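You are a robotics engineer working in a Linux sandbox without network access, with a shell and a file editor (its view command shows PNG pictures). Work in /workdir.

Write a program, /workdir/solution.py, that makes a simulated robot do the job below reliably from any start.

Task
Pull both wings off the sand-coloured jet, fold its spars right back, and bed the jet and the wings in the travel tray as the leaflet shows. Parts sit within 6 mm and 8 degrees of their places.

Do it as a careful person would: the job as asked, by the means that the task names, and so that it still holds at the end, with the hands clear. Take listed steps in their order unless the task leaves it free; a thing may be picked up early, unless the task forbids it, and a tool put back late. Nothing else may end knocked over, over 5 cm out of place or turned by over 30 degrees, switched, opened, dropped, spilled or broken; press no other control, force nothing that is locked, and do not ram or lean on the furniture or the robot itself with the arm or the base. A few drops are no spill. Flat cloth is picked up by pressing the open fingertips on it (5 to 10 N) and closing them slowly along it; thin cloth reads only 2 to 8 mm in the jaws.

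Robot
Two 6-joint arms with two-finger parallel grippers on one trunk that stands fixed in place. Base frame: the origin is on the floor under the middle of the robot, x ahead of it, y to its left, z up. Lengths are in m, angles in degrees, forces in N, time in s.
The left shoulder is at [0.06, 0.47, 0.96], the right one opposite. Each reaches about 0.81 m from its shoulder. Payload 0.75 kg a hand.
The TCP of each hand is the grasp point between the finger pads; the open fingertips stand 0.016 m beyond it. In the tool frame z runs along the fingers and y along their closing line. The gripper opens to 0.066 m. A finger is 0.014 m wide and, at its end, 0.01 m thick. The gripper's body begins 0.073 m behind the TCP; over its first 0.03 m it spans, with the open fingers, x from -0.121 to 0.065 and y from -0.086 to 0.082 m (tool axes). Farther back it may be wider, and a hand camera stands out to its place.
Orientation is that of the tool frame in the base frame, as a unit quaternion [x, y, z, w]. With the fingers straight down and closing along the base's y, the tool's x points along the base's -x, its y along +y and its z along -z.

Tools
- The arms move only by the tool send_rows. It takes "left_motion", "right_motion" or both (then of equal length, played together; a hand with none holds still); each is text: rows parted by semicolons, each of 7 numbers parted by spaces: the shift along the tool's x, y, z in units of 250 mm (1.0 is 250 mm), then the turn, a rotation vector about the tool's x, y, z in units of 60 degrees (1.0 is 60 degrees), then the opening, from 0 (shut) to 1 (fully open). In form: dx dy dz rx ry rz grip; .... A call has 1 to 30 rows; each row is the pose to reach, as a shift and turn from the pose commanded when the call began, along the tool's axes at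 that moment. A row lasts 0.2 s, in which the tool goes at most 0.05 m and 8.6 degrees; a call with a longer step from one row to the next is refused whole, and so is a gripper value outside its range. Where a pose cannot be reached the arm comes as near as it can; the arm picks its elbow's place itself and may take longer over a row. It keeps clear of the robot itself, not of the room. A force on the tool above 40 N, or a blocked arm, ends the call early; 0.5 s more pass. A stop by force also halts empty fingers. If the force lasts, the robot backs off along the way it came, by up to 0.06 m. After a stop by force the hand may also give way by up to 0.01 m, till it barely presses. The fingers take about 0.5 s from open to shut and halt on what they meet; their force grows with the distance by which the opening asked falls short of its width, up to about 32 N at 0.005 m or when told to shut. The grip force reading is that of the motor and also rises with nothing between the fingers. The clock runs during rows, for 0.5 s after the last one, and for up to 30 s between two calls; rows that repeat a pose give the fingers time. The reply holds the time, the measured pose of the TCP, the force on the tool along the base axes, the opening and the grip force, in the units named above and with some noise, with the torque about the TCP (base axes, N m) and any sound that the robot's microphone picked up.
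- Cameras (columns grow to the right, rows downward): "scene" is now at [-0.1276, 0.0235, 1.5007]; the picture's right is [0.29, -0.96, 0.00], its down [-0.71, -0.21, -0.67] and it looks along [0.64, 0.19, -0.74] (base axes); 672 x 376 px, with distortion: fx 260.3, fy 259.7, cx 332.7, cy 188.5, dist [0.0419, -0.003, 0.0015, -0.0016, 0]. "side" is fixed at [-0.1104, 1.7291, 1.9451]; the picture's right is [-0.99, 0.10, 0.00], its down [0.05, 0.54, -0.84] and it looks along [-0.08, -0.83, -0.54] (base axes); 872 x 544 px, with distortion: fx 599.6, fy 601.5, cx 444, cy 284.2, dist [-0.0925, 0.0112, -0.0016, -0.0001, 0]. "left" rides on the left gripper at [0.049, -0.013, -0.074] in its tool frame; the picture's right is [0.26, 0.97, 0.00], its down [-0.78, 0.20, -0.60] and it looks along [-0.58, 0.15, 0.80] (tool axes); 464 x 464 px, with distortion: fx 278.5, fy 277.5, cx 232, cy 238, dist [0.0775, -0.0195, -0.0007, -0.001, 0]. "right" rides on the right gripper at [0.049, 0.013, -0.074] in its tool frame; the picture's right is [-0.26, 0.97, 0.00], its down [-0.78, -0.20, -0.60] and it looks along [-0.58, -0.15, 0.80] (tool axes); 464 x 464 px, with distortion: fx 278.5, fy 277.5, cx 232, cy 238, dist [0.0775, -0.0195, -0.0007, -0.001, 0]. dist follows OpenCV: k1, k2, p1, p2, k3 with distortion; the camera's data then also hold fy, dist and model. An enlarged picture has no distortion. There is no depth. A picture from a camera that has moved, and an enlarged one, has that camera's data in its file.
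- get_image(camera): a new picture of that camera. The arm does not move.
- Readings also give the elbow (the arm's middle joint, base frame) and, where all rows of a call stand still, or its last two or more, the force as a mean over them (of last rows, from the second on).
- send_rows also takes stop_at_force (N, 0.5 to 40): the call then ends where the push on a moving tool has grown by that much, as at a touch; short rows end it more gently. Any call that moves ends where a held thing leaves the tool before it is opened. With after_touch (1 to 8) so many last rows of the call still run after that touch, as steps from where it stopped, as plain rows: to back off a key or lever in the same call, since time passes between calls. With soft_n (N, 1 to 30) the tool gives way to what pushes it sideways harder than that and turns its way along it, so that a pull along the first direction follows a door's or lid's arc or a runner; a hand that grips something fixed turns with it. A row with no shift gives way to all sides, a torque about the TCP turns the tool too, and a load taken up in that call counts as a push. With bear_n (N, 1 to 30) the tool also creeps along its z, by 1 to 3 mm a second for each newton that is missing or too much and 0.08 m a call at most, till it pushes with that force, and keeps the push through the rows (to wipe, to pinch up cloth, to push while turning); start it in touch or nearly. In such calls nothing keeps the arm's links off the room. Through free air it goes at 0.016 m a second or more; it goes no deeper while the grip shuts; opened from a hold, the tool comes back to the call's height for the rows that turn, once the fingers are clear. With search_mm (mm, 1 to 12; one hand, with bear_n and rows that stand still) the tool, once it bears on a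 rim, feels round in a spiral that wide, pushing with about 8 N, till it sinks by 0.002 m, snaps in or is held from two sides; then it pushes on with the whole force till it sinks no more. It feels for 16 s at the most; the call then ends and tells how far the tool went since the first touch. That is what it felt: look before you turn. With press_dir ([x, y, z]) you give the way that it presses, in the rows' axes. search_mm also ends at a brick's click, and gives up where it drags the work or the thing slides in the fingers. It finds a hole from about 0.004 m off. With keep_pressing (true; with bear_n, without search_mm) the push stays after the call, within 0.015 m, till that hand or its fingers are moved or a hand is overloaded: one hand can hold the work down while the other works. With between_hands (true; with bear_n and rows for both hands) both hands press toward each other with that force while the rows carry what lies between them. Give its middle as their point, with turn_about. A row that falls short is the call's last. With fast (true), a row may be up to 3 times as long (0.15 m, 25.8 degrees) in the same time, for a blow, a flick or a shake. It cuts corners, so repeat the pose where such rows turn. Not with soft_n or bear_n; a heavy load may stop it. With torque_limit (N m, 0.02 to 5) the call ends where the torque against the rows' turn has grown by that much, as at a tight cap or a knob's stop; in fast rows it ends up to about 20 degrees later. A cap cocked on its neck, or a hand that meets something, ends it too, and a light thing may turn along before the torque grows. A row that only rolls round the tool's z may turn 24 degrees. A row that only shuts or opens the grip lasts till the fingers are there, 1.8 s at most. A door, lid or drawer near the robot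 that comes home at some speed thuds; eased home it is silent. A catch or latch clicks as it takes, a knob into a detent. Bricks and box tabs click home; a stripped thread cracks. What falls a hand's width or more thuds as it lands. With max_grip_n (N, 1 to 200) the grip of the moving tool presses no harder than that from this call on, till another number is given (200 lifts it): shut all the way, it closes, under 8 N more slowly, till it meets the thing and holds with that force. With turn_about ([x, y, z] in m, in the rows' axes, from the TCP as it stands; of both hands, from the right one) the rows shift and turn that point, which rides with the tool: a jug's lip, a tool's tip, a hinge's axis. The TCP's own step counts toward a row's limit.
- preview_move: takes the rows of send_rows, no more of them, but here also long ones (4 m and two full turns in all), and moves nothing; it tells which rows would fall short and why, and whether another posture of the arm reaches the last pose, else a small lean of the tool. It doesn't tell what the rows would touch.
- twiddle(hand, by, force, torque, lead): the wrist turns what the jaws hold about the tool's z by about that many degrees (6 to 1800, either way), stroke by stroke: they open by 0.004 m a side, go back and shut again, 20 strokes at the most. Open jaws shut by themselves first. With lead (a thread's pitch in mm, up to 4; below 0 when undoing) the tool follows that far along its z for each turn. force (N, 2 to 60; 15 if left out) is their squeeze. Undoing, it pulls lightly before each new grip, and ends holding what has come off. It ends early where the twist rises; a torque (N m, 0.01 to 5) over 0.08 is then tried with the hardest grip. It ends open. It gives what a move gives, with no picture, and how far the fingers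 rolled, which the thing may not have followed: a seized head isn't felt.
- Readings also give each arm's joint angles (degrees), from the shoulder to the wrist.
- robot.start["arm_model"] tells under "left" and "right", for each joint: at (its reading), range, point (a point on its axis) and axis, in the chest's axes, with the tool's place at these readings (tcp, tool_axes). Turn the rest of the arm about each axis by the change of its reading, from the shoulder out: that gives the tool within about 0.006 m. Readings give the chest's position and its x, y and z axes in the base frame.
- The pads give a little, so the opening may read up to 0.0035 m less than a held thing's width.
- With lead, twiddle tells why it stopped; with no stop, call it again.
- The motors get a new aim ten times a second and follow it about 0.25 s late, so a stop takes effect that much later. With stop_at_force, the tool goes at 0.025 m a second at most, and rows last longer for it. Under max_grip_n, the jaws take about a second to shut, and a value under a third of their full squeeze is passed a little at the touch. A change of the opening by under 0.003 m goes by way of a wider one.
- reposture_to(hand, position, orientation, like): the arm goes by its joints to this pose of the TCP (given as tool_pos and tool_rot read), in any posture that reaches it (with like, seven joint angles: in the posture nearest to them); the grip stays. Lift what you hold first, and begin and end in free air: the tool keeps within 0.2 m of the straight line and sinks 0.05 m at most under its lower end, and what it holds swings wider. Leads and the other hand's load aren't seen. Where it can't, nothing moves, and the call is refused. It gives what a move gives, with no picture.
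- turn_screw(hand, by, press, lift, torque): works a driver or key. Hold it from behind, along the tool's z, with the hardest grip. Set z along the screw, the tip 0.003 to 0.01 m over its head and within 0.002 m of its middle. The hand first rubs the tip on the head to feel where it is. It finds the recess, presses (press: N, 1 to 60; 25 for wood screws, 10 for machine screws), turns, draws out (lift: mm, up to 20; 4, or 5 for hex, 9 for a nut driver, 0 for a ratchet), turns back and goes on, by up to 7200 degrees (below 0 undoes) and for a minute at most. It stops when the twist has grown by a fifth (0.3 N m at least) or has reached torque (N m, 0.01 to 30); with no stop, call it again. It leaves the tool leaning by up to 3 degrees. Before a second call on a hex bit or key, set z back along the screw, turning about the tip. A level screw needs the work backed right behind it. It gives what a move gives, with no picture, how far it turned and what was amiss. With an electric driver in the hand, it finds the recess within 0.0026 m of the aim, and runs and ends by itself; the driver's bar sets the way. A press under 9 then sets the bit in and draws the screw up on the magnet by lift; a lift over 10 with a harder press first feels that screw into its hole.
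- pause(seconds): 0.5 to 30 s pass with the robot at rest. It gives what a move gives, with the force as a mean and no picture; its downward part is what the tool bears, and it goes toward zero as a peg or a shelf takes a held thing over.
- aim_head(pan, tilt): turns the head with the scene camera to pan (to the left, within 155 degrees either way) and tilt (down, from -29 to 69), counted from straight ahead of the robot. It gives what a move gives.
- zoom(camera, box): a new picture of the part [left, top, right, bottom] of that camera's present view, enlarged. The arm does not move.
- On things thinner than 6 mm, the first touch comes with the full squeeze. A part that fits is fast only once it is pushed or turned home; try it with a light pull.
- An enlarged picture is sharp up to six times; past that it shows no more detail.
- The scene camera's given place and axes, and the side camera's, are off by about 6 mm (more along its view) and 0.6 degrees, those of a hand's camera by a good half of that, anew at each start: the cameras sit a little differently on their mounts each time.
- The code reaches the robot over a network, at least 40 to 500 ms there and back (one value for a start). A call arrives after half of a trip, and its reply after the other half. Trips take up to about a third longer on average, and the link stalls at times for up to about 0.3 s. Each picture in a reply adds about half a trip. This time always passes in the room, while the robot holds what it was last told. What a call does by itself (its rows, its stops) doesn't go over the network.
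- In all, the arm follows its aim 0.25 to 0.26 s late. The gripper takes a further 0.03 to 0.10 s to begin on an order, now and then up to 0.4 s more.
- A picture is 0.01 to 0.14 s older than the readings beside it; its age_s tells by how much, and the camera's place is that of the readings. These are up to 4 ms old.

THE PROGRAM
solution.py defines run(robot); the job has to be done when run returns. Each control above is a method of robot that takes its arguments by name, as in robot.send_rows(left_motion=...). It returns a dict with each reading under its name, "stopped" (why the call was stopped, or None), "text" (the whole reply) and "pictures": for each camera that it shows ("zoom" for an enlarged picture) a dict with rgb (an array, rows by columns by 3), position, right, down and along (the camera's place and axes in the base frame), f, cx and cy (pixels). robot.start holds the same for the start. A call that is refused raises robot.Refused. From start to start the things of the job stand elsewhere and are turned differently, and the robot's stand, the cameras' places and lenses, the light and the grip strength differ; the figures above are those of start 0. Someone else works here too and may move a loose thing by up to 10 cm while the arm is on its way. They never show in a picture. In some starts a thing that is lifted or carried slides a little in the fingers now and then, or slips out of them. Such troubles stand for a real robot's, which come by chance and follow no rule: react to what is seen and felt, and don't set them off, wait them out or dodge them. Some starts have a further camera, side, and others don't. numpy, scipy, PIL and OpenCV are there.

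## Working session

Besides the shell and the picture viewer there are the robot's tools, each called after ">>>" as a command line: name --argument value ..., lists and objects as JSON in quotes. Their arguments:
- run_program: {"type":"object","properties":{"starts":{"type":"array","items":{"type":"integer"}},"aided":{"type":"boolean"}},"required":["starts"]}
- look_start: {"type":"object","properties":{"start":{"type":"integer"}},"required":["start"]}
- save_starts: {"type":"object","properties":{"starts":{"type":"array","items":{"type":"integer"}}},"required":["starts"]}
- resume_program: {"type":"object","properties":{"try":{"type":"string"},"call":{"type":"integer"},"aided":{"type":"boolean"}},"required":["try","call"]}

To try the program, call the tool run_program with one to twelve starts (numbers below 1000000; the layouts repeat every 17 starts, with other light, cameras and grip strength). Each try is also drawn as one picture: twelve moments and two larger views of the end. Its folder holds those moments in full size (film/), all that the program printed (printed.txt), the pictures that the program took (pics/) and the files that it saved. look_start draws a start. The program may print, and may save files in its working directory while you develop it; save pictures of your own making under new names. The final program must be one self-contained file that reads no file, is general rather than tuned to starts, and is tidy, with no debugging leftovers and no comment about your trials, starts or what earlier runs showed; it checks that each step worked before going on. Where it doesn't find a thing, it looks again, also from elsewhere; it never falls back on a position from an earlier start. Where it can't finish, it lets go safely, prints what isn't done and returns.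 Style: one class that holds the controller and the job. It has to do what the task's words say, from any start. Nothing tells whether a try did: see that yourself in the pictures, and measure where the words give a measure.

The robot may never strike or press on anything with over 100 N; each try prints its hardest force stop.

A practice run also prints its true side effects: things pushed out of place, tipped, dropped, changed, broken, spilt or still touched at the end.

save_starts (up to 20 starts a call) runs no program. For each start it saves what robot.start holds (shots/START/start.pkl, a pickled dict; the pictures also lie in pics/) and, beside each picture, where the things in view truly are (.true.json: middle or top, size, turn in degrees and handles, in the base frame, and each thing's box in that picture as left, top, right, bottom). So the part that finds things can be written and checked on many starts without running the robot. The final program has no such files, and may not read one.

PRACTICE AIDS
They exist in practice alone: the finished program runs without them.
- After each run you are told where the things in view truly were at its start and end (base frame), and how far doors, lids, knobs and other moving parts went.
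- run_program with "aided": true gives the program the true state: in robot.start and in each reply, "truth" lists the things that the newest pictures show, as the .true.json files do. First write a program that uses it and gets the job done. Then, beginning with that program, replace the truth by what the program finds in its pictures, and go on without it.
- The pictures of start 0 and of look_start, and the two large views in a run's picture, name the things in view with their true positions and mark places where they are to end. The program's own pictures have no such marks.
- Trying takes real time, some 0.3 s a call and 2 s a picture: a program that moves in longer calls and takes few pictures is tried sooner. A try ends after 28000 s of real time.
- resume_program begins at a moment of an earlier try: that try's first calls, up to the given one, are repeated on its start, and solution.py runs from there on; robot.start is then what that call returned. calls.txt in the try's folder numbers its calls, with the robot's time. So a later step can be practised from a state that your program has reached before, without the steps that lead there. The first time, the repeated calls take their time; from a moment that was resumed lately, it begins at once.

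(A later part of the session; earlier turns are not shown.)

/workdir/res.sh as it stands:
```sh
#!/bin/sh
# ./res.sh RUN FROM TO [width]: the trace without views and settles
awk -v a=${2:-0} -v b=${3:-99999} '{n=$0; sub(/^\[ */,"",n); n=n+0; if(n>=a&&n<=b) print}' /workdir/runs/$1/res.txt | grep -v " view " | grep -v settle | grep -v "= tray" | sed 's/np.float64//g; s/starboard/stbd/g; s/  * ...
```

```bash
cd /workdir && cat src/10_models.py src/20_vision.py
```

```text
# The cutting mat; the top and the near edge of the table under it; the wall on the right.
MAT, MAT_COLOUR = np.array([168.0, 428.0]), np.array([79.0, 89.0, 104.0])
TABLE, TABLE_EDGE, WALL = -10.0, -205.0, -635.0
MAT_SPACE = [block((-160, 160), (-420, 420), (-1, 0))]
MAT_EDGES = [edges(rectangle((-168, 168), (-428, 428), 0)[::-1], "warm", 8, closed=True)]
GRID = merged([edges([(x, -410, 0), (x, 410, 0)], "line", 12) for x in [*range(-150, 151, 20), 162]]
              + [edges([(-150, y, 0), (150, y, 0)], "line", 12)
                 for y in [*range(-410, 411, 20), -422, 422]])

# The tray, about its middle on the mat. The jet's nose and the wings' tips point along its y.
TRAY, TRAY_ON_MAT = np.array([123.0, 205.0]), shift(-20, -215)
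TRAY_FLOOR, TRAY_RIM, BED_HEIGHT = 7.0, 27.0, 19.0
BED_OUTLINE = [(98, 66.8), (103.3, 197.6), (77.6, 183.1), (37, 80), (77.8, 64.9)]
TRAY_WALLS = ([block((-123, 123), (end * 201, end * 205), (0, TRAY_RIM)) for end in (-1, 1)]
              + both_sides([block((119, 123), (-205, 205), (0, TRAY_RIM))]))
TRAY_SOLIDS = TRAY_WALLS + both_sides(
    [block((32, 108), (88, 96.5), (0, BED_HEIGHT)), block((60, 110), (159, 167.5), (0, BED_HEIGHT))]
    + [block((x - 3, x + 3), (y - 3, y + 3), (0, 25)) for x, y in
       ((35.5, 92.3), (104.8, 92.3), (63.2, 163.2), (106.9, 163.2), (60.7, 67))])
TRAY_PRINTS = both_sides([prism(BED_OUTLINE, TRAY_FLOOR - 1, TRAY_FLOOR + 1)])
TRAY_SPACE = [block((-123, 123), (-205, 205), (0, TRAY_RIM))]
TRAY_PLAN = [(rectangle((-127, 127), (-209, 209), 0), 1), (rectangle((-112, 112), (-194, 194), 0), -0.15)]
BOARD_PLAN = [(rectangle((-168, 168), (-428, 428), 0), -0.5), (rectangle((-130, 130), (110, 380), 0), 0),
              (rectangle((-143, 103), (-420, -10), 0), 0.3), (rectangle((-133, 93), (-410, -20), 0), -0.3)]
JET_BED = shift(z=TRAY_FLOOR)
WING_BEDS = {side: shift(side * 70.4, 131.2, BED_HEIGHT + 2.5) @ turn("z", side * 90)
             for side in (-1, 1)}

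# The room behind the tray, where the leaflet stands.
LEAFLET_SPACE = [solid([(x, y, z) for y in (-420, 90) for x, z in
                        ((205, -10), (270, 275), (420, 275), (420, -10))])]


def tray_edges():
    def on_floor(outline):
        return [(x, y, 6.5) for x, y in outline]
    half = [edges(on_floor(BED_OUTLINE), "light", 4, closed=True),
            edges(on_floor([(118.7, 200), (118.7, -200)]), "warm", 6, facing=(-1, 0, 0)),
            edges(on_floor([(0, 200), (118, 200)]), "warm", 6, facing=(0, -1, 0)),
            edges(on_floor([(118, -201), (0, -201)]), "warm", 6, facing=(0, 1, 0)),
            edges([(119, 202.8, 25.7), (0, 202.8, 25.7)], "warm", 6, facing=(0, -1, 0)),
            edges(rectangle((39.5, 61.5), (-74, -39.4), 13.5), "light", 5, closed=True),
            edges([(0, 74, 13.5), (12.7, 74, 13.5), (12.7, 100.5, 13.5), (0, 100.5, 13.5)], "light", 5)]
    return merged(half + moved(MIRROR, half))


TRAY_EDGES = tray_edges()

# The jet, about the middle of its footprint: x to starboard, y forward.
DECK = [(23.8, -80.7, 51.5), (46.1, -67.8, 51.8), (52.6, -59.3, 52.4), (68.5, -19.1, 49.5),
        (35.7, 58.8, 47.8), (15.9, 58.8, 48.6)]
TAILPLANE = [(x, y, 37.3) for x, y in ((47.7, -166.5), (55.1, -180.8), (102.1, -189), (111, -181.6),
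                                       (108.7, -173), (49, -106.1))]
JET_PATCHES = [[(10.7, 45.5, 58.6), (0, 45.4, 61)], [(39.3, -113.3, 46.1), (27.4, -84.8, 47.5)],
               [(9.1, -182.3, 40.1), (17.1, -155.5, 43)],
               [(18.8, 1, 53), (28.6, 1, 53), (28.6, -9.7, 53), (18.8, -9.7, 53), (18.8, 1, 53)],
               [(21.3, 45.7, 50.7), (28.1, 45.7, 50.7), (28.1, 26, 52.1), (21.3, 26, 52.1),
                (21.3, 45.7, 50.7)]]
JET_SEAMS = [[(42.3, -20, 53), (42.3, -62, 52.7)], [(23.2, -38, 53.3), (23.2, -76, 52.5)],
             [(24, -37, 52.8), (57, -37.8, 52.2)], [(24, -55.9, 52.8), (50, -55.8, 52.2)],
             [(0, -95.1, 49.8), (26, -95.1, 49)]]
JET_SOLIDS = (
    [solid([(side * x, y, z) for side in (-1, 1) for x, y, top in DECK[1:5] for z in (42, top + 1)]),
     solid([(side * x, y, z) for side in (-1, 1) for x, y, z in
            ((46, -165, 20), (46, -165, 40), (46, -60, 47), (14, -60, 54), (40, -60, 20),
             (35, 50, 22), (35, 50, 45), (9, -186, 40), (9, -186, 36))]),
     solid([(side * x, y, z) for side in (-1, 1) for x, y, z in
            ((6, -55, 53), (15, 47, 52), (8, 47, 64), (6, 85, 69), (6, 118, 65), (15, 125, 45),
             (15, 47, 35), (10, 47, 28), (10, 125, 28), (8, 160, 44), (8, 160, 30), (1, 190, 33))]),
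     block((-5, 5), (80, 94), (0, 30))]
    + both_sides([solid([(x, y, z + rise) for x, y, z in TAILPLANE for rise in (-1.5, 1.5)]),
                  solid([(x + side, y, z) for side in (-2, 2) for x, y, z in
                         ((28.4, -108, 50), (28, -170, 44), (35, -190, 100), (35, -168, 100))]),
                  block((46, 55), (-68, -48), (0, 40))]))


def jet_edges():
    half = ([edges(chain, "warm", 4) for chain in (DECK, TAILPLANE, *JET_PATCHES)]
            + [edges(seam, "seam", 5) for seam in JET_SEAMS])
    return merged(half + moved(MIRROR, half))


JET_EDGES = jet_edges()
JET_PLAN = [(rectangle((-75, 75), (-100, 190), 0), -0.4)] + [
    (place(mirror, outline), 1) for mirror in (np.eye(4), MIRROR)
    for outline in ([(0, -185, 0), (22, -160, 0), *DECK, (0, 45, 0)], TAILPLANE)]

# The starboard fin's root, and the starboard spar about its pivot; it folds clockwise.
FIN = shift(28.4, 0, 50) @ turn("y", 7.5)
JET_TOP = [(0, -40, 55), (30, 0, 53), (-30, 0, 53)]
WHEELS = [(0, 87, 0), (-50.5, -57, 0), (50.5, -57, 0)]
SPAR_PIVOT, SPAR_FOLD = (56.0, -43.0, 47.0), 48.0
SPAR = [(2, -10.9), (59.8, -20.1), (63.2, -4.1), (8, 11.1)]
SPAR_TOUCH, SPAR_FRONT = (50.0, -0.5, 0.0), np.array([0.265, 0.964, 0.0])
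SPAR_SOLIDS = [prism(SPAR, -2, 2)]
SPAR_EDGES = [edges([(x, y, 1.3) for x, y in SPAR], "light", 3)]

# The starboard wing, about its middle, in the jet's axes. Its edges are sharp, its top is
# sand-coloured with dark seams, and its underside is plain grey.
WING = [(-66.6, -27.3), (67.8, -32.6), (58.8, -12.7), (51.1, -6.9), (-51.8, 33.3), (-67.0, -9.0)]
WING_SEAMS = [[(-50, 25.5), (49.6, -11)], [(-62, -12.1), (57, -22.7)], [(-55, -4.2), (-38, -5.3)],
              [(-31.8, -8), (-31.8, -26)], [(-15.4, -9), (-16, -17)], [(8, -14), (8.7, -28)],
              [(49.8, -12), (52.3, -27)]]
WING_SOLIDS = [solid([(x, y, 0) for x, y in WING]
                     + [(0.9 * x, 0.6 * y - 3, z) for x, y in WING for z in (-2.5, 2.5)])]
WING_EDGES = merged(
    [edges([(x, y, 0) for x, y in WING], channel, 4, True, (0, -10, 0), (0, 0, face))
     for channel, face in (("warm", 1), ("light", -1))]
    + [edges([(x, y, 1.2) for x, y in seam], "seam", 4, facing=UP) for seam in WING_SEAMS])
WING_FACE = np.array([(x, y, 0) for x, y in product(range(-64, 65, 5), range(-32, 33, 5))
                      if cv2.pointPolygonTest(np.float32(WING), (x, y), True) > 2], float)
WING_TOP = [(-45, 3, 0), (-12, -3.6, 0), (25, -11, 0)]
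WING_SWEEP, WING_ON_MAT, WING_ON_SPAR = 11.7, 2.5, shift(64, -13)
SIDES = {-1: "port", 1: "starboard"}


def handed(side):
    """Makes a starboard part into that of the given side."""
    return MIRROR if side < 0 else np.eye(4)


def spar_frame(side, angle):
    return handed(side) @ shift(*SPAR_PIVOT) @ turn("z", -angle)


def new_tray(pose):
    return Record(name="tray", pose=pose, solids=TRAY_SOLIDS, edges=TRAY_EDGES)


def new_jet(pose, spars):
    solids = [each for side in SIDES for each in carried(spar_frame(side, spars[side]), SPAR_SOLIDS)]
    return Record(name="jet", pose=pose, spars=spars, solids=JET_SOLIDS + solids, edges=JET_EDGES)


def new_wing(side, pose):
    return Record(name=SIDES[side] + " wing", side=side, pose=pose,
                  solids=carried(handed(side), WING_SOLIDS), edges=moved(handed(side), WING_EDGES))


# The hand, in the tool's frame.
FINGER = [solid([(x, y, z) for z, back, front, thickness in
                 ((FINGERTIP, -7, 7, 9), (-50, -32, 26, 30), (-73, -32, 26, 30))
                 for x in (back, front) for y in (0, thickness)])]
HAND_BODY = [block((-30, 22), (-86, 86), (-73, -99)), block((-45, 30), (-38, 38), (-99, -215)),
             block((-121, -45), (-24, 24), (-93, -138))]
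HAND_CAMERA = [block((22, 65), (-30, -2), (-68, -100))]


@lru_cache(maxsize=None)
def hand_solids(side, opening):
    """The two fingers, then the rest of the left (side 1) or the right hand."""
    across = np.diag([1.0, -1, 1, 1])
    finger = carried(shift(y=opening / 2), FINGER)
    return (finger + carried(across, finger) + HAND_BODY
            + (HAND_CAMERA if side > 0 else carried(across, HAND_CAMERA)))


@lru_cache(maxsize=None)
def hand_points(side, opening):
    solids = hand_solids(side, opening)
    return np.vstack([each.corners for each in solids] + [skin_of(np.eye(4), solids)[::25]])


def finger_edges(opening):
    """The fingers' outline as the hand's camera sees it, in the tool's frame."""
    groups = []
    for side in (-1, 1):
        def at(x, y, z):
            return x, side * (opening / 2 + y), z
        inside = at(0, 6, -5)
        groups += [edges([at(3.5, 0, 16), at(-3.5, 0, 16)], "dark", 1.5, inside=inside),
                   edges([at(-5.6, 0.2, 14), at(-18.5, 3.8, -22)], "dark", 3, inside=inside),
                   edges([at(5.3, 2.9, 13.7), at(10.6, 14.4, -12.5)], "dark", 3, inside=inside)]
    return merged(groups)


# ---------------------------------------------------------------- pictures

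def read_view(picture):
    """A picture with its lens and its camera's reported pose."""
    left, _, right = np.linalg.svd(np.array([picture[key] for key in ("right", "down", "along")]).T)
    return Record(rgb=picture["rgb"].astype(np.float32), screens=[],
                  size=np.array(picture["rgb"].shape[1::-1]),
                  pose=frame(left @ right, 1000 * np.array(picture["position"])),
                  focus=np.array([picture["f"], picture.get("fy", picture["f"])]),
                  middle=np.array([picture["cx"], picture["cy"]]),
                  bend=np.array(picture.get("dist", [0.0] * 5), float))


def colour_gains(view):
    """The gains that give the mat its own colour, or None where too little of it shows."""
    points = plan_points((0, 210), (160, 210), 0, 8).reshape(-1, 3)
    colours = sample(cv2.blur(view.rgb, (3, 3)), project(view, points[shown(view, points)]))
    colours = colours[colours.min(1) > 45]
    if len(colours) < 300:
        return None
    blueness = colours[:, 2] / colours[:, 0]
    return MAT_COLOUR / np.median(colours[blueness > np.percentile(blueness, 95) - 0.2], axis=0)


def develop(view, gains):
    """Work out the channels in which edges and colours are looked for."""
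    rgb = view.rgb * np.float32(gains)
    red, green, blue = cv2.split(rgb)
    soft = cv2.GaussianBlur(green, (0, 0), 1.0)
    floor, roof = (cv2.morphologyEx(soft, kind, np.ones((9, 9)))
                   for kind in (cv2.MORPH_OPEN, cv2.MORPH_CLOSE))
    view.yellow = cv2.GaussianBlur((green - blue) / (green + blue + 20), (0, 0), 1.5)
    mat = cv2.dilate(cv2.morphologyEx(view.yellow, cv2.MORPH_OPEN, np.ones((5, 5))),
                     np.ones((5, 5))) < -0.038
    view.glare = np.clip((cv2.blur(view.rgb[..., 1], (3, 3)) - 235) / 15, 0, 1)
    view.dazzled = gains[1] < 0.8
    view.line = np.minimum(1.5 * (soft - floor) / (floor + 15), 0.8) * mat
    view.seam = np.minimum(0.8 * (roof - soft) / (roof + 15), 0.15) * (view.yellow > 0.03)
    view.light, view.dark, view.floor = green / 150, -np.log(rgb.mean(2) + 8) / 2, floor
    view.warm = np.maximum(((red + green) / 2 - blue) / 70, 1.7 * view.glare - 1)


def coloured(view, face, tray, screens):
    """How much each pixel in front of none of the screens looks like the sand-coloured top
    (face 1) or the grey underside. Against the dark mat, washed-out colour counts as well."""
    mat = (1 - unscreened(view, [(np.eye(4), MAT_SPACE)])) * unscreened(view, [(tray, TRAY_SPACE)])
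    if face > 0:
        likeness = np.minimum((view.yellow - 0.058 + 0.028 * mat) / 0.02, (view.floor - 42) / 15)
        likeness = np.clip(likeness, view.glare * (1 + mat / 2) - 1, 1)
    else:
        likeness = np.minimum((0.008 - view.yellow) / 0.012, (view.floor - 125) / 25)
        likeness = np.clip(likeness, -1, 1) * (1 - view.glare) + view.glare * mat / 2
    return likeness * unscreened(view, [*screens, (np.eye(4), LEAFLET_SPACE)])


def project(view, points):
    local = place(inverse(view.pose), points)
    x, y = np.moveaxis(local[..., :2] / np.maximum(local[..., 2:], 1.0), -1, 0)
    k1, k2, p1, p2, _ = view.bend
    r2 = np.minimum(x * x + y * y, 2.2)
    grow = 1 + k1 * r2 + k2 * r2 * r2
    return np.stack([x * grow + 2 * p1 * x * y + p2 * (r2 + 2 * x * x),
                     y * grow + 2 * p2 * x * y + p1 * (r2 + 2 * y * y)], -1) * view.focus + view.middle


def rays(view, pixels):
    flat = (np.reshape(pixels, (-1, 1, 2)) - view.middle) / view.focus
    flat = cv2.undistortPoints(flat, np.eye(3), view.bend)[:, 0]
    return unit(np.c_[flat, np.ones(len(flat))] @ view.pose[:3, :3].T)


def sample(image, pixels):
    flat = pixels.reshape(-1, 2).astype(np.float32)
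    padded = np.pad(flat, ((0, 1000 - len(flat) % 1000), (0, 0))).reshape(-1, 1000, 2)
    values = cv2.remap(image, padded, None, cv2.INTER_LINEAR)
    return values.reshape(-1, *image.shape[2:])[:len(flat)].reshape(pixels.shape[:-1] + image.shape[2:])


def plan_points(middle, half, height, cell):
    """A square raster of points at one height; its columns run along x and its rows along y."""
    xs, ys = (np.arange(-reach, reach + 1e-6, cell) + centre for centre, reach in zip(middle, half))
    return np.stack([*np.meshgrid(xs, ys), np.full((len(ys), len(xs)), float(height))], -1)


def shown(view, points, screens=(), margin=1.5):
    """Which points are in the picture and behind none of the screens, given as (pose, solids)."""
    pixels = project(view, points)
    seen = ((pixels > 3) & (pixels < view.size - 4)).all(1)
    seen &= (points - view.pose[:3, 3]) @ view.pose[:3, 2] > 20
    for pose, solids in [*view.screens, *screens]:
        into = inverse(pose)
        seen[seen] = ~hidden(solids, place(into, points[seen]), place(into, view.pose[:3, 3]), margin)
    return seen


def visible(view, groups, pose, screens=(), margin=1.5, backdrops=(), within=np.inf):
    """The samples of a model at this pose that the view shows, in the model's frame. An
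    outline does not show against the backdrops, which are as light as the model."""
    result, eye = [], view.pose[:3, 3]
    for group, there in zip(groups, moved(pose, groups)):
        keep = ((eye - there.points) * there.facing).sum(1) >= 0
        keep &= np.linalg.norm(eye - there.points, axis=1) < within
        if keep.any():
            keep[keep] = shown(view, there.points[keep], screens, margin)
        if backdrops and group.channel != "seam":
            keep[keep] = shown(view, 2 * there.points[keep] - eye, backdrops, margin)
        if keep.any():
            result.append(Record(channel=group.channel, **{
                key: vars(group)[key][keep] for key in ("points", "tangents", "inward", "facing")}))
    return result


def unscreened(view, screens):
    """The picture's mask: one where none of the screens shows, and zero elsewhere."""
    mask = np.ones(view.size[::-1], np.float32)
    for pose, solids in [*view.screens, *screens]:
        for each in solids:
            points = place(pose, each.skin[::len(each.skin) // 300 + 1])
            points = np.vstack([points, place(pose, each.corners)])
            points = points[(points - view.pose[:3, 3]) @ view.pose[:3, 2] > 15]
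            if len(points) > 2:
                cv2.fillConvexPoly(mask, cv2.convexHull(project(view, points).astype(np.int32)), 0)
    return cv2.erode(mask, np.ones((7, 7)))


def match(view, group, reach):
    """Look across each edge sample, up to reach (mm), for its edge in the picture. Gives the
    planes through the camera in which the edges lie, their strengths and the mm in a pixel."""
    pixels = project(view, group.points)
    along = unit(project(view, group.points + group.tangents) - pixels)
    across = along[:, ::-1] * (-1, 1)
    sideways = ((project(view, group.points + group.inward) - pixels) * across).sum(1)
    across *= np.where(sideways < 0, -1, 1)[:, None]
    grain = (group.points - view.pose[:3, 3]) @ view.pose[:3, 2] / view.focus[0]
    limit = np.maximum(reach / grain, 2.0)
    if group.channel == "line":
        limit = np.minimum(limit, 9 * np.abs(sideways))
    steps = np.arange(-np.ceil(limit.max()) - 2, np.ceil(limit.max()) + 2.1, 0.5)
    line = pixels[:, None] + across[:, None] * steps[:, None]
    profile = sum(sample(vars(view)[group.channel], line + along[:, None] * k) for k in (-1.5, 0, 1.5))
    if group.channel in ("line", "seam"):
        answer = gaussian_filter1d(profile, 1, axis=1) * (np.abs(sideways) > 0.4)[:, None]
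    else:
        answer = gaussian_filter1d(profile, 2, axis=1, order=1) * 3
    peaks = (answer >= np.roll(answer, 1, 1)) & (answer > np.roll(answer, -1, 1))
    nearness = 1 - 0.5 * (steps / limit[:, None]) ** 2
    worth = np.minimum(answer, 0.6 + 0.2 * answer) * peaks * nearness * (nearness > 0.5)
    best = np.clip(worth.argmax(1), 1, len(steps) - 2)
    before, peak, after = (answer[np.arange(len(best)), best + k] for k in (-1, 0, 1))
    offset = steps[best] + np.clip(0.25 * (after - before) / (2 * peak - before - after + 1e-9), -1, 1)
    found = pixels + across * offset[:, None]
    planes = unit(np.cross(rays(view, found), rays(view, found + along)))
    return planes, np.clip((peak - 0.1) / 0.2, 0, 1) * (worth.max(1) > 0), grain


def align(pose, sightings, prior, spread, reaches):
    """Fit a model's pose to its visible edges in some views, given as (view, samples) pairs.
    Gives the pose, what the pictures tell of it (an information matrix) and each sample's fit."""
    belief = np.linalg.inv(spread)
    told, support = np.zeros((6, 6)), np.zeros(0)
    for reach in reaches:
        found = [(own.points, np.broadcast_to(view.pose[:3, 3], own.points.shape),
                  *match(view, there, reach))
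                 for view, groups in sightings for own, there in zip(groups, moved(pose, groups))]
        if not found:
            break
        points, eyes, planes, strength, grain = (np.concatenate(column) for column in zip(*found))
        noise = np.hypot(0.5, 0.6 * grain)
        for _ in range(4):
            there = place(pose, points)
            miss = ((there - eyes) * planes).sum(1)
            slopes = np.c_[planes, np.radians(np.cross(there - pose[:3, 3], planes))]
            weight = strength / (1 + (miss / np.maximum(reach / 3, noise)) ** 2) ** 2
            weight = weight / noise ** 2 * min(0.5, 40 / (strength.sum() + 1))
            told = (slopes * weight[:, None]).T @ slopes
            pull = slopes.T @ (weight * miss) + belief @ gap(prior, pose)
            pose = nudge(pose, -np.linalg.solve(told + belief, pull))
        support = strength * np.exp(-0.5 * (miss / (1.5 * noise)) ** 2)
    return Record(pose=pose, told=told, support=support,
                  score=support.mean() if len(support) else 0.0)


def grid_turn(view):
    """The turn of a camera (a rotation vector) that makes the lines on the mat square."""
    ends = cv2.createLineSegmentDetector().detect(view.rgb[..., 1].astype(np.uint8))[0]
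    ends = np.zeros((0, 2, 2)) if ends is None else ends.reshape(-1, 2, 2).astype(float)
    length = np.linalg.norm(ends[:, 0] - ends[:, 1], axis=1)
    keep = (length > 12) & (sample(view.yellow, ends.mean(1)) < -0.025) if len(ends) else []
    if np.sum(keep) < 15:
        return None
    planes = unit(np.cross(rays(view, ends[keep, 0]), rays(view, ends[keep, 1])))
    length = length[keep]
    trials = Rotation.from_rotvec(list(product(np.arange(-10, 10.1), repeat=3)), degrees=True)
    miss = np.abs(trials.as_matrix()[:, :2] @ planes.T).min(1)
    best = trials[int((np.exp(-0.5 * (miss / 0.015) ** 2) @ length).argmax())]
    for _ in range(8):
        turned = best.apply(planes)
        axes = np.eye(3)[np.abs(turned[:, :2]).argmin(1)]
        miss, slopes = (turned * axes).sum(1), np.cross(turned, axes)
        weighted = slopes.T * length * np.exp(-0.5 * (miss / 0.01) ** 2)
        best = Rotation.from_rotvec(-np.linalg.solve(weighted @ slopes + 0.1 * np.eye(3),
                                                     weighted @ miss)) * best
    return best.as_rotvec(degrees=True)


def paint(shapes, angle, half, cell, ground=0.0):
    """A plan of some outlines, each given with its value, turned by an angle about the origin."""
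    plan = np.full((2 * int(half[1] / cell) + 1, 2 * int(half[0] / cell) + 1), ground, np.float32)
    for outline, value in shapes:
        corners = place(turn("z", angle), outline)[:, :2] / cell + np.array(plan.shape[::-1]) // 2
        cv2.fillPoly(plan, [np.round(corners * 16).astype(np.int32)], value, shift=4)
    return plan


def search(evidence, shapes, height, count, angles=range(0, 360, 6)):
    """Level poses at one height where some outlines best cover the evidence in some views,
    given as (view, picture) pairs. Gives (score, pose) pairs, the best first."""
    middle, half, cell = np.array([-20, 20]), np.array([420, 600]), 4
    points = plan_points(middle, half, height, cell)
    plan = sum(sample(picture, project(view, points)) for view, picture in evidence)
    reach = max(np.linalg.norm(np.array(outline)[:, :2], axis=1).max() for outline, _ in shapes) + cell
    found = []
    for angle in angles:
        pattern = paint(shapes, angle, (reach, reach), cell)
        _, score, _, corner = cv2.minMaxLoc(cv2.matchTemplate(plan, pattern, cv2.TM_CCORR))
        spot = middle - half + cell * (np.array(corner) + len(pattern) // 2)
        found.append((score, shift(*spot, height) @ turn("z", angle)))
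    return distinct(found, count, (15, 13))


def distinct(found, count, spacing):
    """The best few of some (score, pose) pairs that lie a distance or an angle apart."""
    best = []
    for score, pose in sorted(found, key=lambda pair: -pair[0]):
        if len(best) < count and all((apart(pose, other) > spacing).any() for _, other in best):
            best.append((score, pose))
    return best


def find_board(view):
    """Fit the board in a wide view whose camera is given in the robot's base frame. It is darker
    and bluer than the table; of the places where that holds, the one whose edges fit best wins."""
    middle, half, cell = np.array([520, 0]), np.array([420, 720]), 6
    evidence = np.clip(view.warm, -0.4, 0.4) - np.clip(view.dark - np.percentile(view.dark, 40), -0.1, 0.3)
    found = []
    for height in range(640, 861, 10):
        plan = sample(np.float32(evidence), project(view, plan_points(middle, half, height, cell)))
        for angle in range(-12, 13, 3):
            pattern = paint(BOARD_PLAN, angle, MAT + 30, cell, 0.3)
            scores = cv2.matchTemplate(plan, pattern, cv2.TM_CCOEFF_NORMED)
            for _ in range(2):
                _, score, _, corner = cv2.minMaxLoc(scores)
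                cv2.circle(scores, corner, 15, 0, -1)
                spot = middle - half + cell * (np.array(corner) + np.array(pattern.shape[::-1]) // 2)
                found.append((score, shift(*spot, height) @ turn("z", angle)))
    marks = MAT_EDGES + moved(TRAY_ON_MAT, TRAY_EDGES)
    return max((align(pose, [(view, visible(view, marks, pose))], pose, np.diag([900.0] * 3 + [1, 1, 9]),
                      (30, 20, 14, 9, 6)) for _, pose in distinct(found, 8, (45, 20))),
               key=lambda fit: fit.support.sum())
```

```bash
cd /workdir && ./res.sh 051_start115 270 770 165 | grep -v "RELEASE\|PICK\|LIFT\|SURVEY\|SET_WING\|spars\|= jet"
```

```text
[270 631s] = stbd wing [-119.6 58.9 2.5] h15.1 t0.1 | err [-0.6 -0.1 -0.5] dh0.1 tt0 level1 sc0.90 w5.29
[270 631s] = port wing [-102.7 167.6 2.6] h-35.3 t0.2 | err [-0.7 0.6 -0.4] dh-0.3 tt0 level1 sc0.90 w2.82
[270 631s] STOW stbd wing
[270 631s] plan stbd wing right (1, -8, 18, 1) -> [51.9 -83.9 21. ] h90 t0 0.8s
[272 639s] follow 0.86 n119 step[-8.2 -0.1 -0.4 0.1 0.3 -0.4] stbd wing [-127.7 58.8 2.2] h14.7 t0.3 | err [-8.7 -0.2 -0.8] dh-0.3 tt0
[275 643s] follow 0.88 n128 step[-0.7 -0.3 0.1 -0. 0. 0. ] stbd wing [-128.5 58.5 2.2] h14.7 t0.3 | err [-9.5 -0.5 -0.8] dh-0.3 tt0
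[280 652s] jaws 0.0 -> 44.0 gf 18.2 tool [-138.4 52.1 16.6] F[-0.1 -0.7 2.1]
[282 654s] follow 0.84 n115 step[-3.1 5.8 30.8 -0.3 0.2 0.1] stbd wing [-131.6 64.3 33. ] h14.8 t0.5 | err [-12.6 0.3 -2. ] dh-0.2 tt1
[285 663s] follow 0.88 n118 step[185.5 -154.7 25.6 -0.2 -0.7 75.3] stbd wing [53.9 -90.3 58.6] h90.1 t0.8 | err [-5.1 -0.3 -3.4] dh0.1 tt1
[286 663s] HOVER right . 8.994621469550353 1.0
[295 676s] follow 0.82 n110 step[-1.7 5.4 -27.9 0.2 0.8 -0.3] stbd wing [52.1 -85. 30.7] h89.8 t0.1 | err [-5.9 0. -3.3] dh-0.2 tt1
[300 683s] follow 0.83 n111 step[0.3 -0. -1.1 0. 0.1 0.2] stbd wing [52.4 -85. 29.6] h90.0 t0.2 | err [-5.6 -0. -3.4] dh-0.0 tt1
[306 691s] follow 0.84 n113 step[-0.9 -0.3 -0.2 -0. 0. -0.1] stbd wing [51.5 -85.3 29.4] h89.9 t0.3 | err [-6.5 -0.3 -3.6] dh-0.1 tt1
[308 692s] follow 0.85 n113 step[0. -0. 0.1 -0. -0.1 -0. ] stbd wing [51.5 -85.3 29.5] h89.9 t0.2 | err [-6.5 -0.3 -3.5] dh-0.1 tt1
[311 696s] follow 0.82 n110 step[0.7 -0. 0.2 -0.1 0.2 0.1] stbd wing [52.2 -85.3 29.7] h89.9 t0.3 | err [-5.8 -0.3 -3.3] dh-0.1 tt0
[317 706s] jaws 49.9 -> 50.2 gf 0.0 tool [60.1 -92.3 38.1] F[-1.4 -0.2 -0.7]
[321 710s] follow 0.54 n142 step[0.4 -1.1 -3.2 -0. -4.3 -0.2] stbd wing [52.7 -84.7 20.7] h89.9 t4.3 | err [-6.3 0.3 -4.3] dh-0.1 tt7
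[333 745s] = stbd wing [58.3 -85.2 26.4] h89.3 t6.8 | err [-0.7 -0.2 1.4] dh-0.7 tt7 level0 sc0.80 w4.22
[333 745s] = port wing [-102.7 167.6 2.6] h-35.3 t0.2 | err [-0.7 0.6 -0.4] dh-0.3 tt0 level1 sc0.90 w2.81
[333 745s] STOW stbd wing
[333 745s] plan stbd wing right (1, -8, 18, 1) -> [51.8 -83.8 21. ] h90 t0 4.9s
[336 764s] follow 0.80 n122 step[-5.5 -1. -5.4 0.8 1.9 0.5] stbd wing [52.8 -86.2 21. ] h89.9 t4.8 | err [-6.2 -1.2 -4. ] dh-0.1 tt7
[338 766s] follow 0.81 n127 step[0. 0.4 -0.2 -0.2 -0.8 -0. ] stbd wing [52.8 -85.8 20.8] h89.9 t5.6 | err [-6.2 -0.8 -4.2] dh-0.1 tt7
[342 773s] jaws 0.0 -> 45.5 gf 18.4 tool [57.4 -99.4 33.4] F[-1.6 -0.6 -0.3]
[344 776s] follow 0.85 n121 step[0.5 0.6 29.8 0.2 -1. -0.5] stbd wing [53.3 -85.1 50.6] h89.3 t6.6 | err [-5.7 -1.1 -4.4] dh-0.7 tt7
[346 778s] follow 0.88 n124 step[-2.5 -0.9 3.4 0.3 7. 0.4] stbd wing [50.9 -86. 54. ] h89.8 t0.6 | err [-5.1 -1. -4. ] dh-0.2 tt1
[347 778s] HOVER right . 9.021260288184777 1.0
[356 792s] follow 0.81 n115 step[1.7 1.6 -25. 0.3 -0.2 0.1] stbd wing [52.5 -84.4 29. ] h89.9 t0.3 | err [-5.5 -1.4 -4. ] dh-0.1 tt1
[362 802s] jaws 52.5 -> 52.5 gf 0.0 tool [58.3 -99.2 35.7] F[2.9 1.4 0.1]
[366 806s] follow 0.58 n155 step[0.1 -1.1 -4.2 0. -3.9 0.1] stbd wing [51.7 -85. 20.3] h90.1 t3.6 | err [-6.3 -1. -4.7] dh0.1 tt7
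[378 842s] = stbd wing [57.7 -84.6 25.9] h89.6 t6.8 | err [-0.3 -0.6 0.9] dh-0.4 tt7 level0 sc0.81 w4.30
[378 842s] = port wing [-102.7 167.6 2.6] h-35.3 t0.2 | err [-0.7 0.6 -0.4] dh-0.3 tt0 level1 sc0.90 w2.81
[378 842s] STOW port wing
[378 842s] plan port wing left (-1, -8, 0, 1) -> [-120. 80. 2.5] h-105 t0 1.2s
[383 858s] follow 0.89 n128 step[-0.4 -0.1 0.2 -0.2 -0.4 -0. ] port wing [-103.1 167.5 2.8] h-35.3 t0.6 | err [-1.1 0.5 -0.2] dh-0.3 tt0
[385 860s] follow 0.91 n129 step[-0.1 0.1 -0.1 -0.3 -0.2 -0. ] port wing [-103.2 167.6 2.7] h-35.3 t0.9 | err [-1.2 0.6 -0.3] dh-0.3 tt0
[388 866s] jaws 0.0 -> 47.8 gf 17.7 tool [-97.8 157.7 17.1] F[-2.6 2.9 6. ]
[390 868s] follow 0.87 n103 step[-0.1 3.4 26.6 -0.9 -0.6 0.5] port wing [-103.3 171. 29.3] h-34.8 t1.9 | err [-1.3 0. 0.3] dh0.2 tt1
[392 873s] follow 0.82 n96 step[-18.7 -89.3 4.3 2.3 0. -70.3] port wing [-122. 81.7 33.6] h-105.1 t0.4 | err [-1. -0.3 -1.4] dh-0.1 tt2
[396 880s] jaws 54.6 -> 54.6 gf 0.1 tool [-130.3 70.9 17.5] F[0.3 -0.4 -1.3]
[400 884s] follow 0.88 n214 step[-1.4 0.7 -1.5 -0.3 -0. 0.3] port wing [-121.7 81. 2.4] h-104.9 t0.1 | err [-0.7 0. -0.6] dh0.1 tt0
[412 920s] = port wing [-123.5 81.2 5.4] h-104.9 t0.8 | err [-2.5 0.2 2.4] dh0.1 tt0 level0 sc0.77 w5.81
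[412 920s] = stbd wing [55.4 -84.2 28.7] h90.5 t6.5 | err [-2.6 -0.2 3.7] dh0.5 tt7 level0 sc0.71 w5.52
[412 920s] STOW port wing
[412 920s] plan port wing right (-1, -8, 18, -1) -> [-88.9 -83.6 21.4] h-90 t0 1.3s
[415 939s] follow 0.75 n110 step[-6.2 -6. -4.4 -1.1 0.5 -0.2] port wing [-129.7 75.2 1. ] h-105.1 t1.1 | err [-8.7 -5.8 -2. ] dh-0.1 tt0
[417 942s] follow 0.74 n114 step[0.5 0.4 -0.4 0.2 0.2 0.1] port wing [-129.2 75.6 0.5] h-105.0 t0.9 | err [-8.2 -5.4 -2.5] dh0.0 tt0
[420 948s] jaws 0.0 -> 43.4 gf 17.8 tool [-136. 68.9 15.4] F[0.7 -1.1 4.2]
[422 950s] follow 0.73 n99 step[1.7 -0.9 27.5 -0.1 1.2 -0.4] port wing [-127.5 74.8 28. ] h-105.4 t1.4 | err [-8.5 -5.2 -2. ] dh-0.4 tt0
[424 954s] follow 0.68 n94 step[41.2 -159.6 27.8 1.1 -0.5 15.4] port wing [-86.3 -84.8 55.9] h-90.0 t0.4 | err [-4.3 -4.8 -2.1] dh0.0 tt1
[425 954s] HOVER right . 8.56518402499755 1.0
[429 960s] follow 0.67 n93 step[-2.2 -0.8 -26.8 -0.1 -0.1 -0.1] port wing [-88.5 -85.7 29.1] h-90.0 t0.4 | err [-4.5 -4.7 -2.9] dh-0.0 tt1
[438 973s] follow 0.66 n92 step[0.6 -0.8 -0.1 -0.2 -0.3 -0.1] port wing [-87.9 -86.4 29. ] h-90.1 t0.5 | err [-4.9 -4.4 -2. ] dh-0.1 tt2
[447 987s] follow 0.67 n93 step[-1.1 1.6 1. 0.4 0.3 0.1] port wing [-88.9 -84.9 29.9] h-90.0 t0.3 | err [-4.9 -4.9 -2.1] dh0.0 tt1
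[456 1000s] follow 0.66 n92 step[1.4 0.1 0.3 0.1 -0.2 -0.3] port wing [-87.5 -84.7 30.3] h-90.3 t0.1 | err [-4.5 -4.7 -2.7] dh-0.3 tt2
[458 1002s] follow 0.68 n94 step[-1.2 -0.8 -0.6 -0.3 0.3 0.4] port wing [-88.8 -85.5 29.7] h-89.9 t0.4 | err [-4.8 -4.5 -2.3] dh0.1 tt1
[464 1012s] jaws 50.1 -> 49.9 gf 0.0 tool [-96.7 -92.8 36.9] F[-0.8 -0.6 -0.2]
[468 1016s] follow 0.61 n162 step[1.6 -11.9 5.2 4.3 -0.4 -1.5] port wing [-87.9 -94.4 27.6] h-91.6 t4.2 | err [-3.9 -13.4 1.6] dh0.4 tt7
[488 1082s] = port wing [-85.1 -81.9 26.6] h-91.4 t7.3 | err [-1.1 -0.9 0.6] dh0.6 tt7 level0 sc0.74 w8.28
[488 1082s] = stbd wing [55.2 -84.3 28.8] h90.7 t6.7 | err [-2.8 -0.3 3.8] dh0.7 tt7 level0 sc0.68 w5.46
[488 1082s] STOW port wing
[488 1082s] plan port wing right (-1, -8, 18, -1) -> [-88.9 -83.7 21.4] h-90 t0 7.3s
[492 1115s] follow 0.70 n105 step[-3.8 -4.3 -3.3 -0.3 0.8 0.2] port wing [-89. -86.3 23.3] h-91.2 t6.6 | err [-5. -5.3 -2.7] dh0.8 tt7
[494 1118s] follow 0.70 n107 step[0.2 0.3 0.2 -0.3 1. -0.1] port wing [-88.7 -85.9 23.4] h-91.3 t5.7 | err [-4.7 -4.9 -2.6] dh0.7 tt7
[498 1125s] jaws 0.0 -> 45.0 gf 17.6 tool [-95.3 -98.7 29.8] F[1.3 -0.1 0. ]
[500 1128s] follow 0.69 n95 step[2.6 -1.3 29.7 -0.5 0.6 -2. ] port wing [-86.2 -87.3 53.2] h-93.3 t4.9 | err [-4.2 -4.3 -1.8] dh0.7 tt7
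[502 1131s] follow 0.69 n95 step[-2.2 1.6 2.3 -3.7 3.6 3.6] port wing [-88.3 -85.7 55.5] h-89.9 t0.3 | err [-3.3 -4.7 -2.5] dh0.1 tt2
[503 1131s] HOVER right . 8.571416770486952 1.0
[507 1136s] follow 0.68 n93 step[-0.5 0.5 -26.1 0.1 0.1 -0.2] port wing [-88.9 -85.2 29.4] h-90.1 t0.3 | err [-3.9 -5.2 -2.6] dh-0.1 tt1
[509 1138s] follow 0.68 n94 step[0.2 0.1 -0. -0.1 0.3 0.1] port wing [-88.7 -85.2 29.4] h-89.9 t0.5 | err [-3.7 -5.2 -2.6] dh0.1 tt2
[513 1144s] follow 0.68 n94 step[0. -0.4 -0.3 0. -0.2 0. ] port wing [-88.7 -85.6 29.1] h-89.9 t0.4 | err [-3.7 -4.6 -2.9] dh0.1 tt2
[515 1146s] follow 0.68 n94 step[0. -0.1 0.4 0. -0. -0.4] port wing [-88.7 -85.6 29.6] h-90.3 t0.3 | err [-3.7 -4.6 -2.4] dh0.7 tt2
[521 1154s] follow 0.66 n92 step[0. 0.5 -0.4 0.2 -0. 0.4] port wing [-88.6 -85.2 29.2] h-90.0 t0.2 | err [-3.6 -5.2 -1.8] dh0.0 tt2
[526 1163s] jaws 51.9 -> 52.1 gf 0.0 tool [-95.7 -97.1 29.4] F[1.5 2.3 -0.5]
[530 1167s] follow 0.55 n160 step[0.7 2.3 3.1 -0.5 -0.3 0.1] port wing [-88.5 -81.1 25.7] h-89.8 t0.6 | err [-3.5 -0.1 3.7] dh0.2 tt0
[542 1204s] = stbd wing [56.5 -84.4 27.5] h90.3 t6.7 | err [-1.5 -0.4 2.5] dh0.3 tt7 level0 sc0.75 w5.79
[542 1204s] = port wing [-86.2 -81.7 21.9] h-89.7 t0.2 | err [-1.2 -0.7 -0.1] dh0.3 tt0 level1 sc0.78 w5.74
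[542 1204s] LAY_ASIDE stbd wing
[542 1204s] plan stbd wing right (1, -8, 10, 1) -> [-120. 60. 2.5] h15 t0 21.7s
[545 1239s] follow 0.78 n114 step[-3.7 -3.1 -5.8 -0.3 1.4 0.1] stbd wing [52.9 -87.5 21.7] h90.4 t5.4 | err [-5.1 -3.5 -3.3] dh0.4 tt7
[547 1241s] follow 0.82 n126 step[0.1 0.5 -0.6 0.3 -0.8 -0. ] stbd wing [53. -87. 21.1] h90.3 t6.2 | err [-5. -3. -3.9] dh0.3 tt7
[552 1250s] jaws 0.0 -> 45.0 gf 17.6 tool [57.3 -97.6 34. ] F[0.9 0.1 -0.7]
[554 1252s] follow 0.84 n115 step[-2.6 -0.3 27.9 -0.2 -0.2 -0.4] stbd wing [50.4 -87.3 49. ] h90.0 t6.4 | err [-4.6 -2.3 -3. ] dh-0.0 tt6
[556 1259s] follow 0.85 n116 step[-172.9 149. -11.4 5.2 5.3 -74.9] stbd wing [-122.5 61.7 37.6] h15.0 t0.6 | err [-10.5 -0.3 -1.4] dh0.0 tt1
[559 1264s] jaws 52.0 -> 52.1 gf 0.1 tool [-131.2 49.8 17.1] F[0.8 1.1 0.4]
[563 1268s] follow 0.68 n159 step[15.9 -0.1 -13.7 2. 1.1 0.4] stbd wing [-105.2 59.6 -8.5] h15.3 t2.2 | err [4.8 -0.4 -11.5] dh0.3 tt0
[573 1297s] = stbd wing [-111.3 59.3 2.8] h15.4 t0.1 | err [-1.3 -0.7 -0.2] dh0.4 tt0 level1 sc0.84 w9.92
[573 1297s] = port wing [-86. -81.6 21.7] h-89.6 t0.2 | err [-1. -0.6 -0.3] dh0.4 tt0 level1 sc0.85 w5.66
[573 1297s] DRAG stbd wing
[575 1303s] follow 0.89 n142 step[-0.2 0.1 0.2 -0.1 0.2 0. ] stbd wing [-111.5 59.4 3. ] h15.4 t0.3 | err [-1.5 -0.6 -0. ] dh0.4 tt0
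[576 1305s] jaws 0.0 -> 0.0 gf 18.4 tool [-89.9 67.1 89. ] F[1.2 -2.6 -1. ]
[591 1355s] = stbd wing [-72.2 95.8 2.8] h18.6 t0.0 | err [-1.2 -0.2 -0.2] dh0.6 tt0 level1 sc0.85 w8.26
[591 1355s] = port wing [-86.1 -81.8 21.9] h-89.7 t0.2 | err [-1.1 -0.8 -0.1] dh0.3 tt0 level1 sc0.84 w3.80
[591 1355s] STOW stbd wing
[591 1355s] plan stbd wing right (1, -8, 18, 1) -> [52.3 -83.8 20.9] h90 t0 1.1s
[596 1374s] follow 0.86 n121 step[-10.4 0.2 -1.4 0.3 0.7 -0.1] stbd wing [-82.6 96. 1.3] h18.4 t0.8 | err [-11.6 0. -1.7] dh0.4 tt0
[598 1376s] follow 0.90 n135 step[0.7 -0.6 -0.5 0.1 0.2 0. ] stbd wing [-81.8 95.4 0.8] h18.4 t0.9 | err [-10.8 -0.6 -2.2] dh0.4 tt0
[601 1382s] jaws 0.0 -> 44.4 gf 18.5 tool [-91.6 87.5 15.9] F[-2.3 -5.1 0.8]
[603 1384s] follow 0.87 n121 step[-1.8 1.4 28.3 -0.8 0.2 -0.7] stbd wing [-83.6 96.8 29.1] h17.7 t1.2 | err [-11.6 -0.2 -0.9] dh-0.3 tt1
[605 1392s] follow 0.88 n121 step[138.4 -184. 24.6 -0.2 -1.1 72.2] stbd wing [54.7 -87.2 53.7] h89.9 t1.3 | err [-5.3 -2.2 -4.3] dh-0.1 tt1
[606 1392s] HOVER right . 9.121551094654606 1.0
[613 1402s] follow 0.84 n116 step[-2.2 1.7 -23.9 0.6 1.3 -0.3] stbd wing [52.6 -85.5 29.8] h89.6 t0.3 | err [-5.4 -2.5 -3.2] dh-0.4 tt1
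[620 1412s] follow 0.85 n117 step[-0.3 0.2 -0.5 0.2 -0.1 0.3] stbd wing [52.3 -85.2 29.3] h89.9 t0.1 | err [-5.7 -3.2 -3.7] dh-0.1 tt1
[623 1415s] follow 0.84 n117 step[0.4 -0.2 0.2 -0. -0. -0.3] stbd wing [52.7 -85.5 29.5] h89.7 t0.1 | err [-5.3 -2.5 -3.5] dh-0.3 tt1
[630 1425s] follow 0.84 n115 step[0.1 -0.2 -0.1 -0.1 -0.1 0.2] stbd wing [52.8 -85.7 29.4] h89.8 t0.1 | err [-5.2 -2.7 -3.6] dh-0.2 tt1
[639 1438s] follow 0.84 n116 step[-0.1 0.7 1. 0.1 0.2 0. ] stbd wing [52.7 -85. 30.4] h89.8 t0.2 | err [-5.3 -3. -3.6] dh-0.2 tt1
[645 1447s] jaws 51.3 -> 51.1 gf 0.1 tool [60.4 -95.7 37.6] F[0.8 0.2 0.2]
[649 1451s] follow 0.56 n149 step[0.1 -1.4 -2.8 -0.2 -4.4 -0.4] stbd wing [53.4 -84. 20.2] h89.5 t4.4 | err [-5.6 -2. -4.8] dh0.5 tt7
[661 1488s] = port wing [-86.3 -81.7 21.9] h-89.7 t0.3 | err [-1.3 -0.7 -0.1] dh0.3 tt0 level1 sc0.78 w5.67
[661 1488s] = stbd wing [57.4 -82.2 27.7] h89.2 t6.4 | err [-1.6 -0.2 2.7] dh0.2 tt7 level0 sc0.73 w5.56
[661 1488s] STOW stbd wing
[661 1488s] plan stbd wing right (1, -8, 10, -1) -> [52.3 -83.7 20.9] h90 t0 12.1s
[663 1509s] follow 0.78 n106 step[2.7 0.2 -2.6 -0.3 -1.3 -0.1] stbd wing [60.1 -81.9 25. ] h89.1 t7.7 | err [1.1 0.1 0. ] dh0.1 tt7
[665 1511s] follow 0.83 n112 step[-0.1 0. -0.7 -0.6 -0.7 0.1] stbd wing [60. -81.9 24.4] h89.2 t8.5 | err [1. 0.1 -0.6] dh0.2 tt7
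[669 1518s] jaws 0.0 -> 47.0 gf 18.1 tool [65. -92.4 38.1] F[1.3 1.2 0.1]
[671 1521s] follow 0.74 n85 step[1. -1.5 28.4 -3.3 -3.8 1.2] stbd wing [61. -83.4 52.7] h90.1 t13.1 | err [1. -0.4 -1.3] dh-0.9 tt12
[673 1524s] follow 0.74 n85 step[-6.7 0.6 3.9 5.2 11.8 -0.8] stbd wing [54.3 -82.8 56.7] h89.8 t0.5 | err [1.3 0.2 -0.3] dh-0.2 tt2
[674 1524s] HOVER right . 9.14492159338377 1.0
[680 1532s] follow 0.72 n83 step[-0.6 -0.7 -26.9 -0.5 0. -0.2] stbd wing [53.7 -83.5 29.7] h89.7 t0.5 | err [0.7 0.5 -1.3] dh-0.3 tt2
[689 1545s] follow 0.73 n85 step[0.8 0.6 0.8 0.4 0.2 0.2] stbd wing [54.5 -82.9 30.6] h89.8 t0.2 | err [0.5 0.1 -0.4] dh-0.2 tt2
[698 1558s] follow 0.72 n84 step[-0.7 -0.8 -1.1 -0.2 0.1 0.2] stbd wing [53.8 -83.7 29.5] h90.0 t0.1 | err [-0.2 0.3 -0.5] dh0.0 tt2
[707 1571s] follow 0.73 n84 step[-0.2 -0.3 0. -0.1 0.1 -0.2] stbd wing [53.6 -84.1 29.5] h89.8 t0.1 | err [-0.4 -0.1 -0.5] dh-0.2 tt2
[716 1584s] follow 0.72 n84 step[-0.4 0.6 0.9 0.1 0.2 -0. ] stbd wing [53.2 -83.5 30.4] h89.8 t0.3 | err [0.2 0.5 -1.6] dh-0.2 tt2
[722 1595s] jaws 53.6 -> 53.5 gf 0.1 tool [59.1 -93.6 33.2] F[-1. -0.8 -0.3]
[726 1599s] follow 0.81 n221 step[2. -6.8 -0.2 -0.8 0.1 1.7] stbd wing [52.8 -89.4 21.8] h91.9 t1.0 | err [0.8 -0.4 -0.2] dh-0.1 tt0
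[731 1608s] = port wing [-85.5 -81.7 21.5] h-89.6 t0.2 | err [-0.5 -0.7 -0.5] dh0.4 tt0 level1 sc0.85 w3.16
[731 1608s] = stbd wing [53.4 -89.8 20.9] h92.6 t0.3 | err [1.4 -0.8 -1.1] dh0.6 tt0 level1 sc0.87 w3.11
[731 1608s] STOW stbd wing
[731 1608s] plan stbd wing right (1, -8, 18, 1) -> [52.4 -83.7 20.9] h90 t0 8.9s
[734 1625s] follow 0.84 n124 step[-6.8 -3.3 -1.4 -0.8 0.4 -0.3] stbd wing [46.6 -93.2 19.5] h92.3 t1.1 | err [-5.4 -4.2 -2.5] dh0.3 tt0
[737 1629s] follow 0.82 n131 step[0.3 1.1 -0.7 -0.2 0.2 -0. ] stbd wing [46.9 -92.1 18.8] h92.3 t1.4 | err [-5.1 -3.1 -3.2] dh0.3 tt0
[741 1636s] jaws 0.0 -> 45.4 gf 18.7 tool [53.4 -103.9 27.1] F[-0.5 -0.3 0.4]
[743 1638s] follow 0.79 n111 step[-0. -1.6 28.7 -1.6 -2.1 -0. ] stbd wing [46.8 -93.7 47.5] h92.2 t3.0 | err [-5.2 -3.7 -2.5] dh0.2 tt1
[745 1641s] follow 0.86 n119 step[7.1 8.1 6.5 4.1 2.5 -2.8] stbd wing [53.9 -85.6 54. ] h89.4 t1.9 | err [-5.1 -2.6 -4. ] dh0.4 tt3
[746 1641s] HOVER right . 9.129977995261775 1.0
[750 1646s] follow 0.82 n115 step[-1.7 0.5 -24.3 -1.5 -0.8 0.7] stbd wing [52.3 -85.1 29.7] h90.1 t0.6 | err [-4.7 -3.1 -3.3] dh0.1 tt1
[752 1648s] follow 0.83 n117 step[0.4 0.6 0.3 0. -0.3 -0.2] stbd wing [52.7 -84.5 30. ] h89.9 t0.3 | err [-5.3 -2.5 -4. ] dh-0.1 tt1
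[758 1657s] jaws 52.5 -> 52.4 gf 0.0 tool [57.6 -96.4 31.4] F[0. 0.3 -0.2]
[762 1661s] follow 0.54 n149 step[-1.4 1.4 2.4 -0.2 0.3 2.3] stbd wing [51. -81.6 25.8] h92.2 t0.6 | err [0. -0.6 3.8] dh0.2 tt0
[767 1671s] = stbd wing [53.6 -83. 20.9] h92.5 t0.3 | err [2.6 -2. -1.1] dh0.5 tt0 level1 sc0.89 w3.33
[767 1671s] = port wing [-85.7 -81.9 21.5] h-89.6 t0.2 | err [0.3 -0.9 -0.5] dh0.4 tt0 level1 sc0.85 w3.17
[767 1671s] end; wall 1718 cpu 198
```

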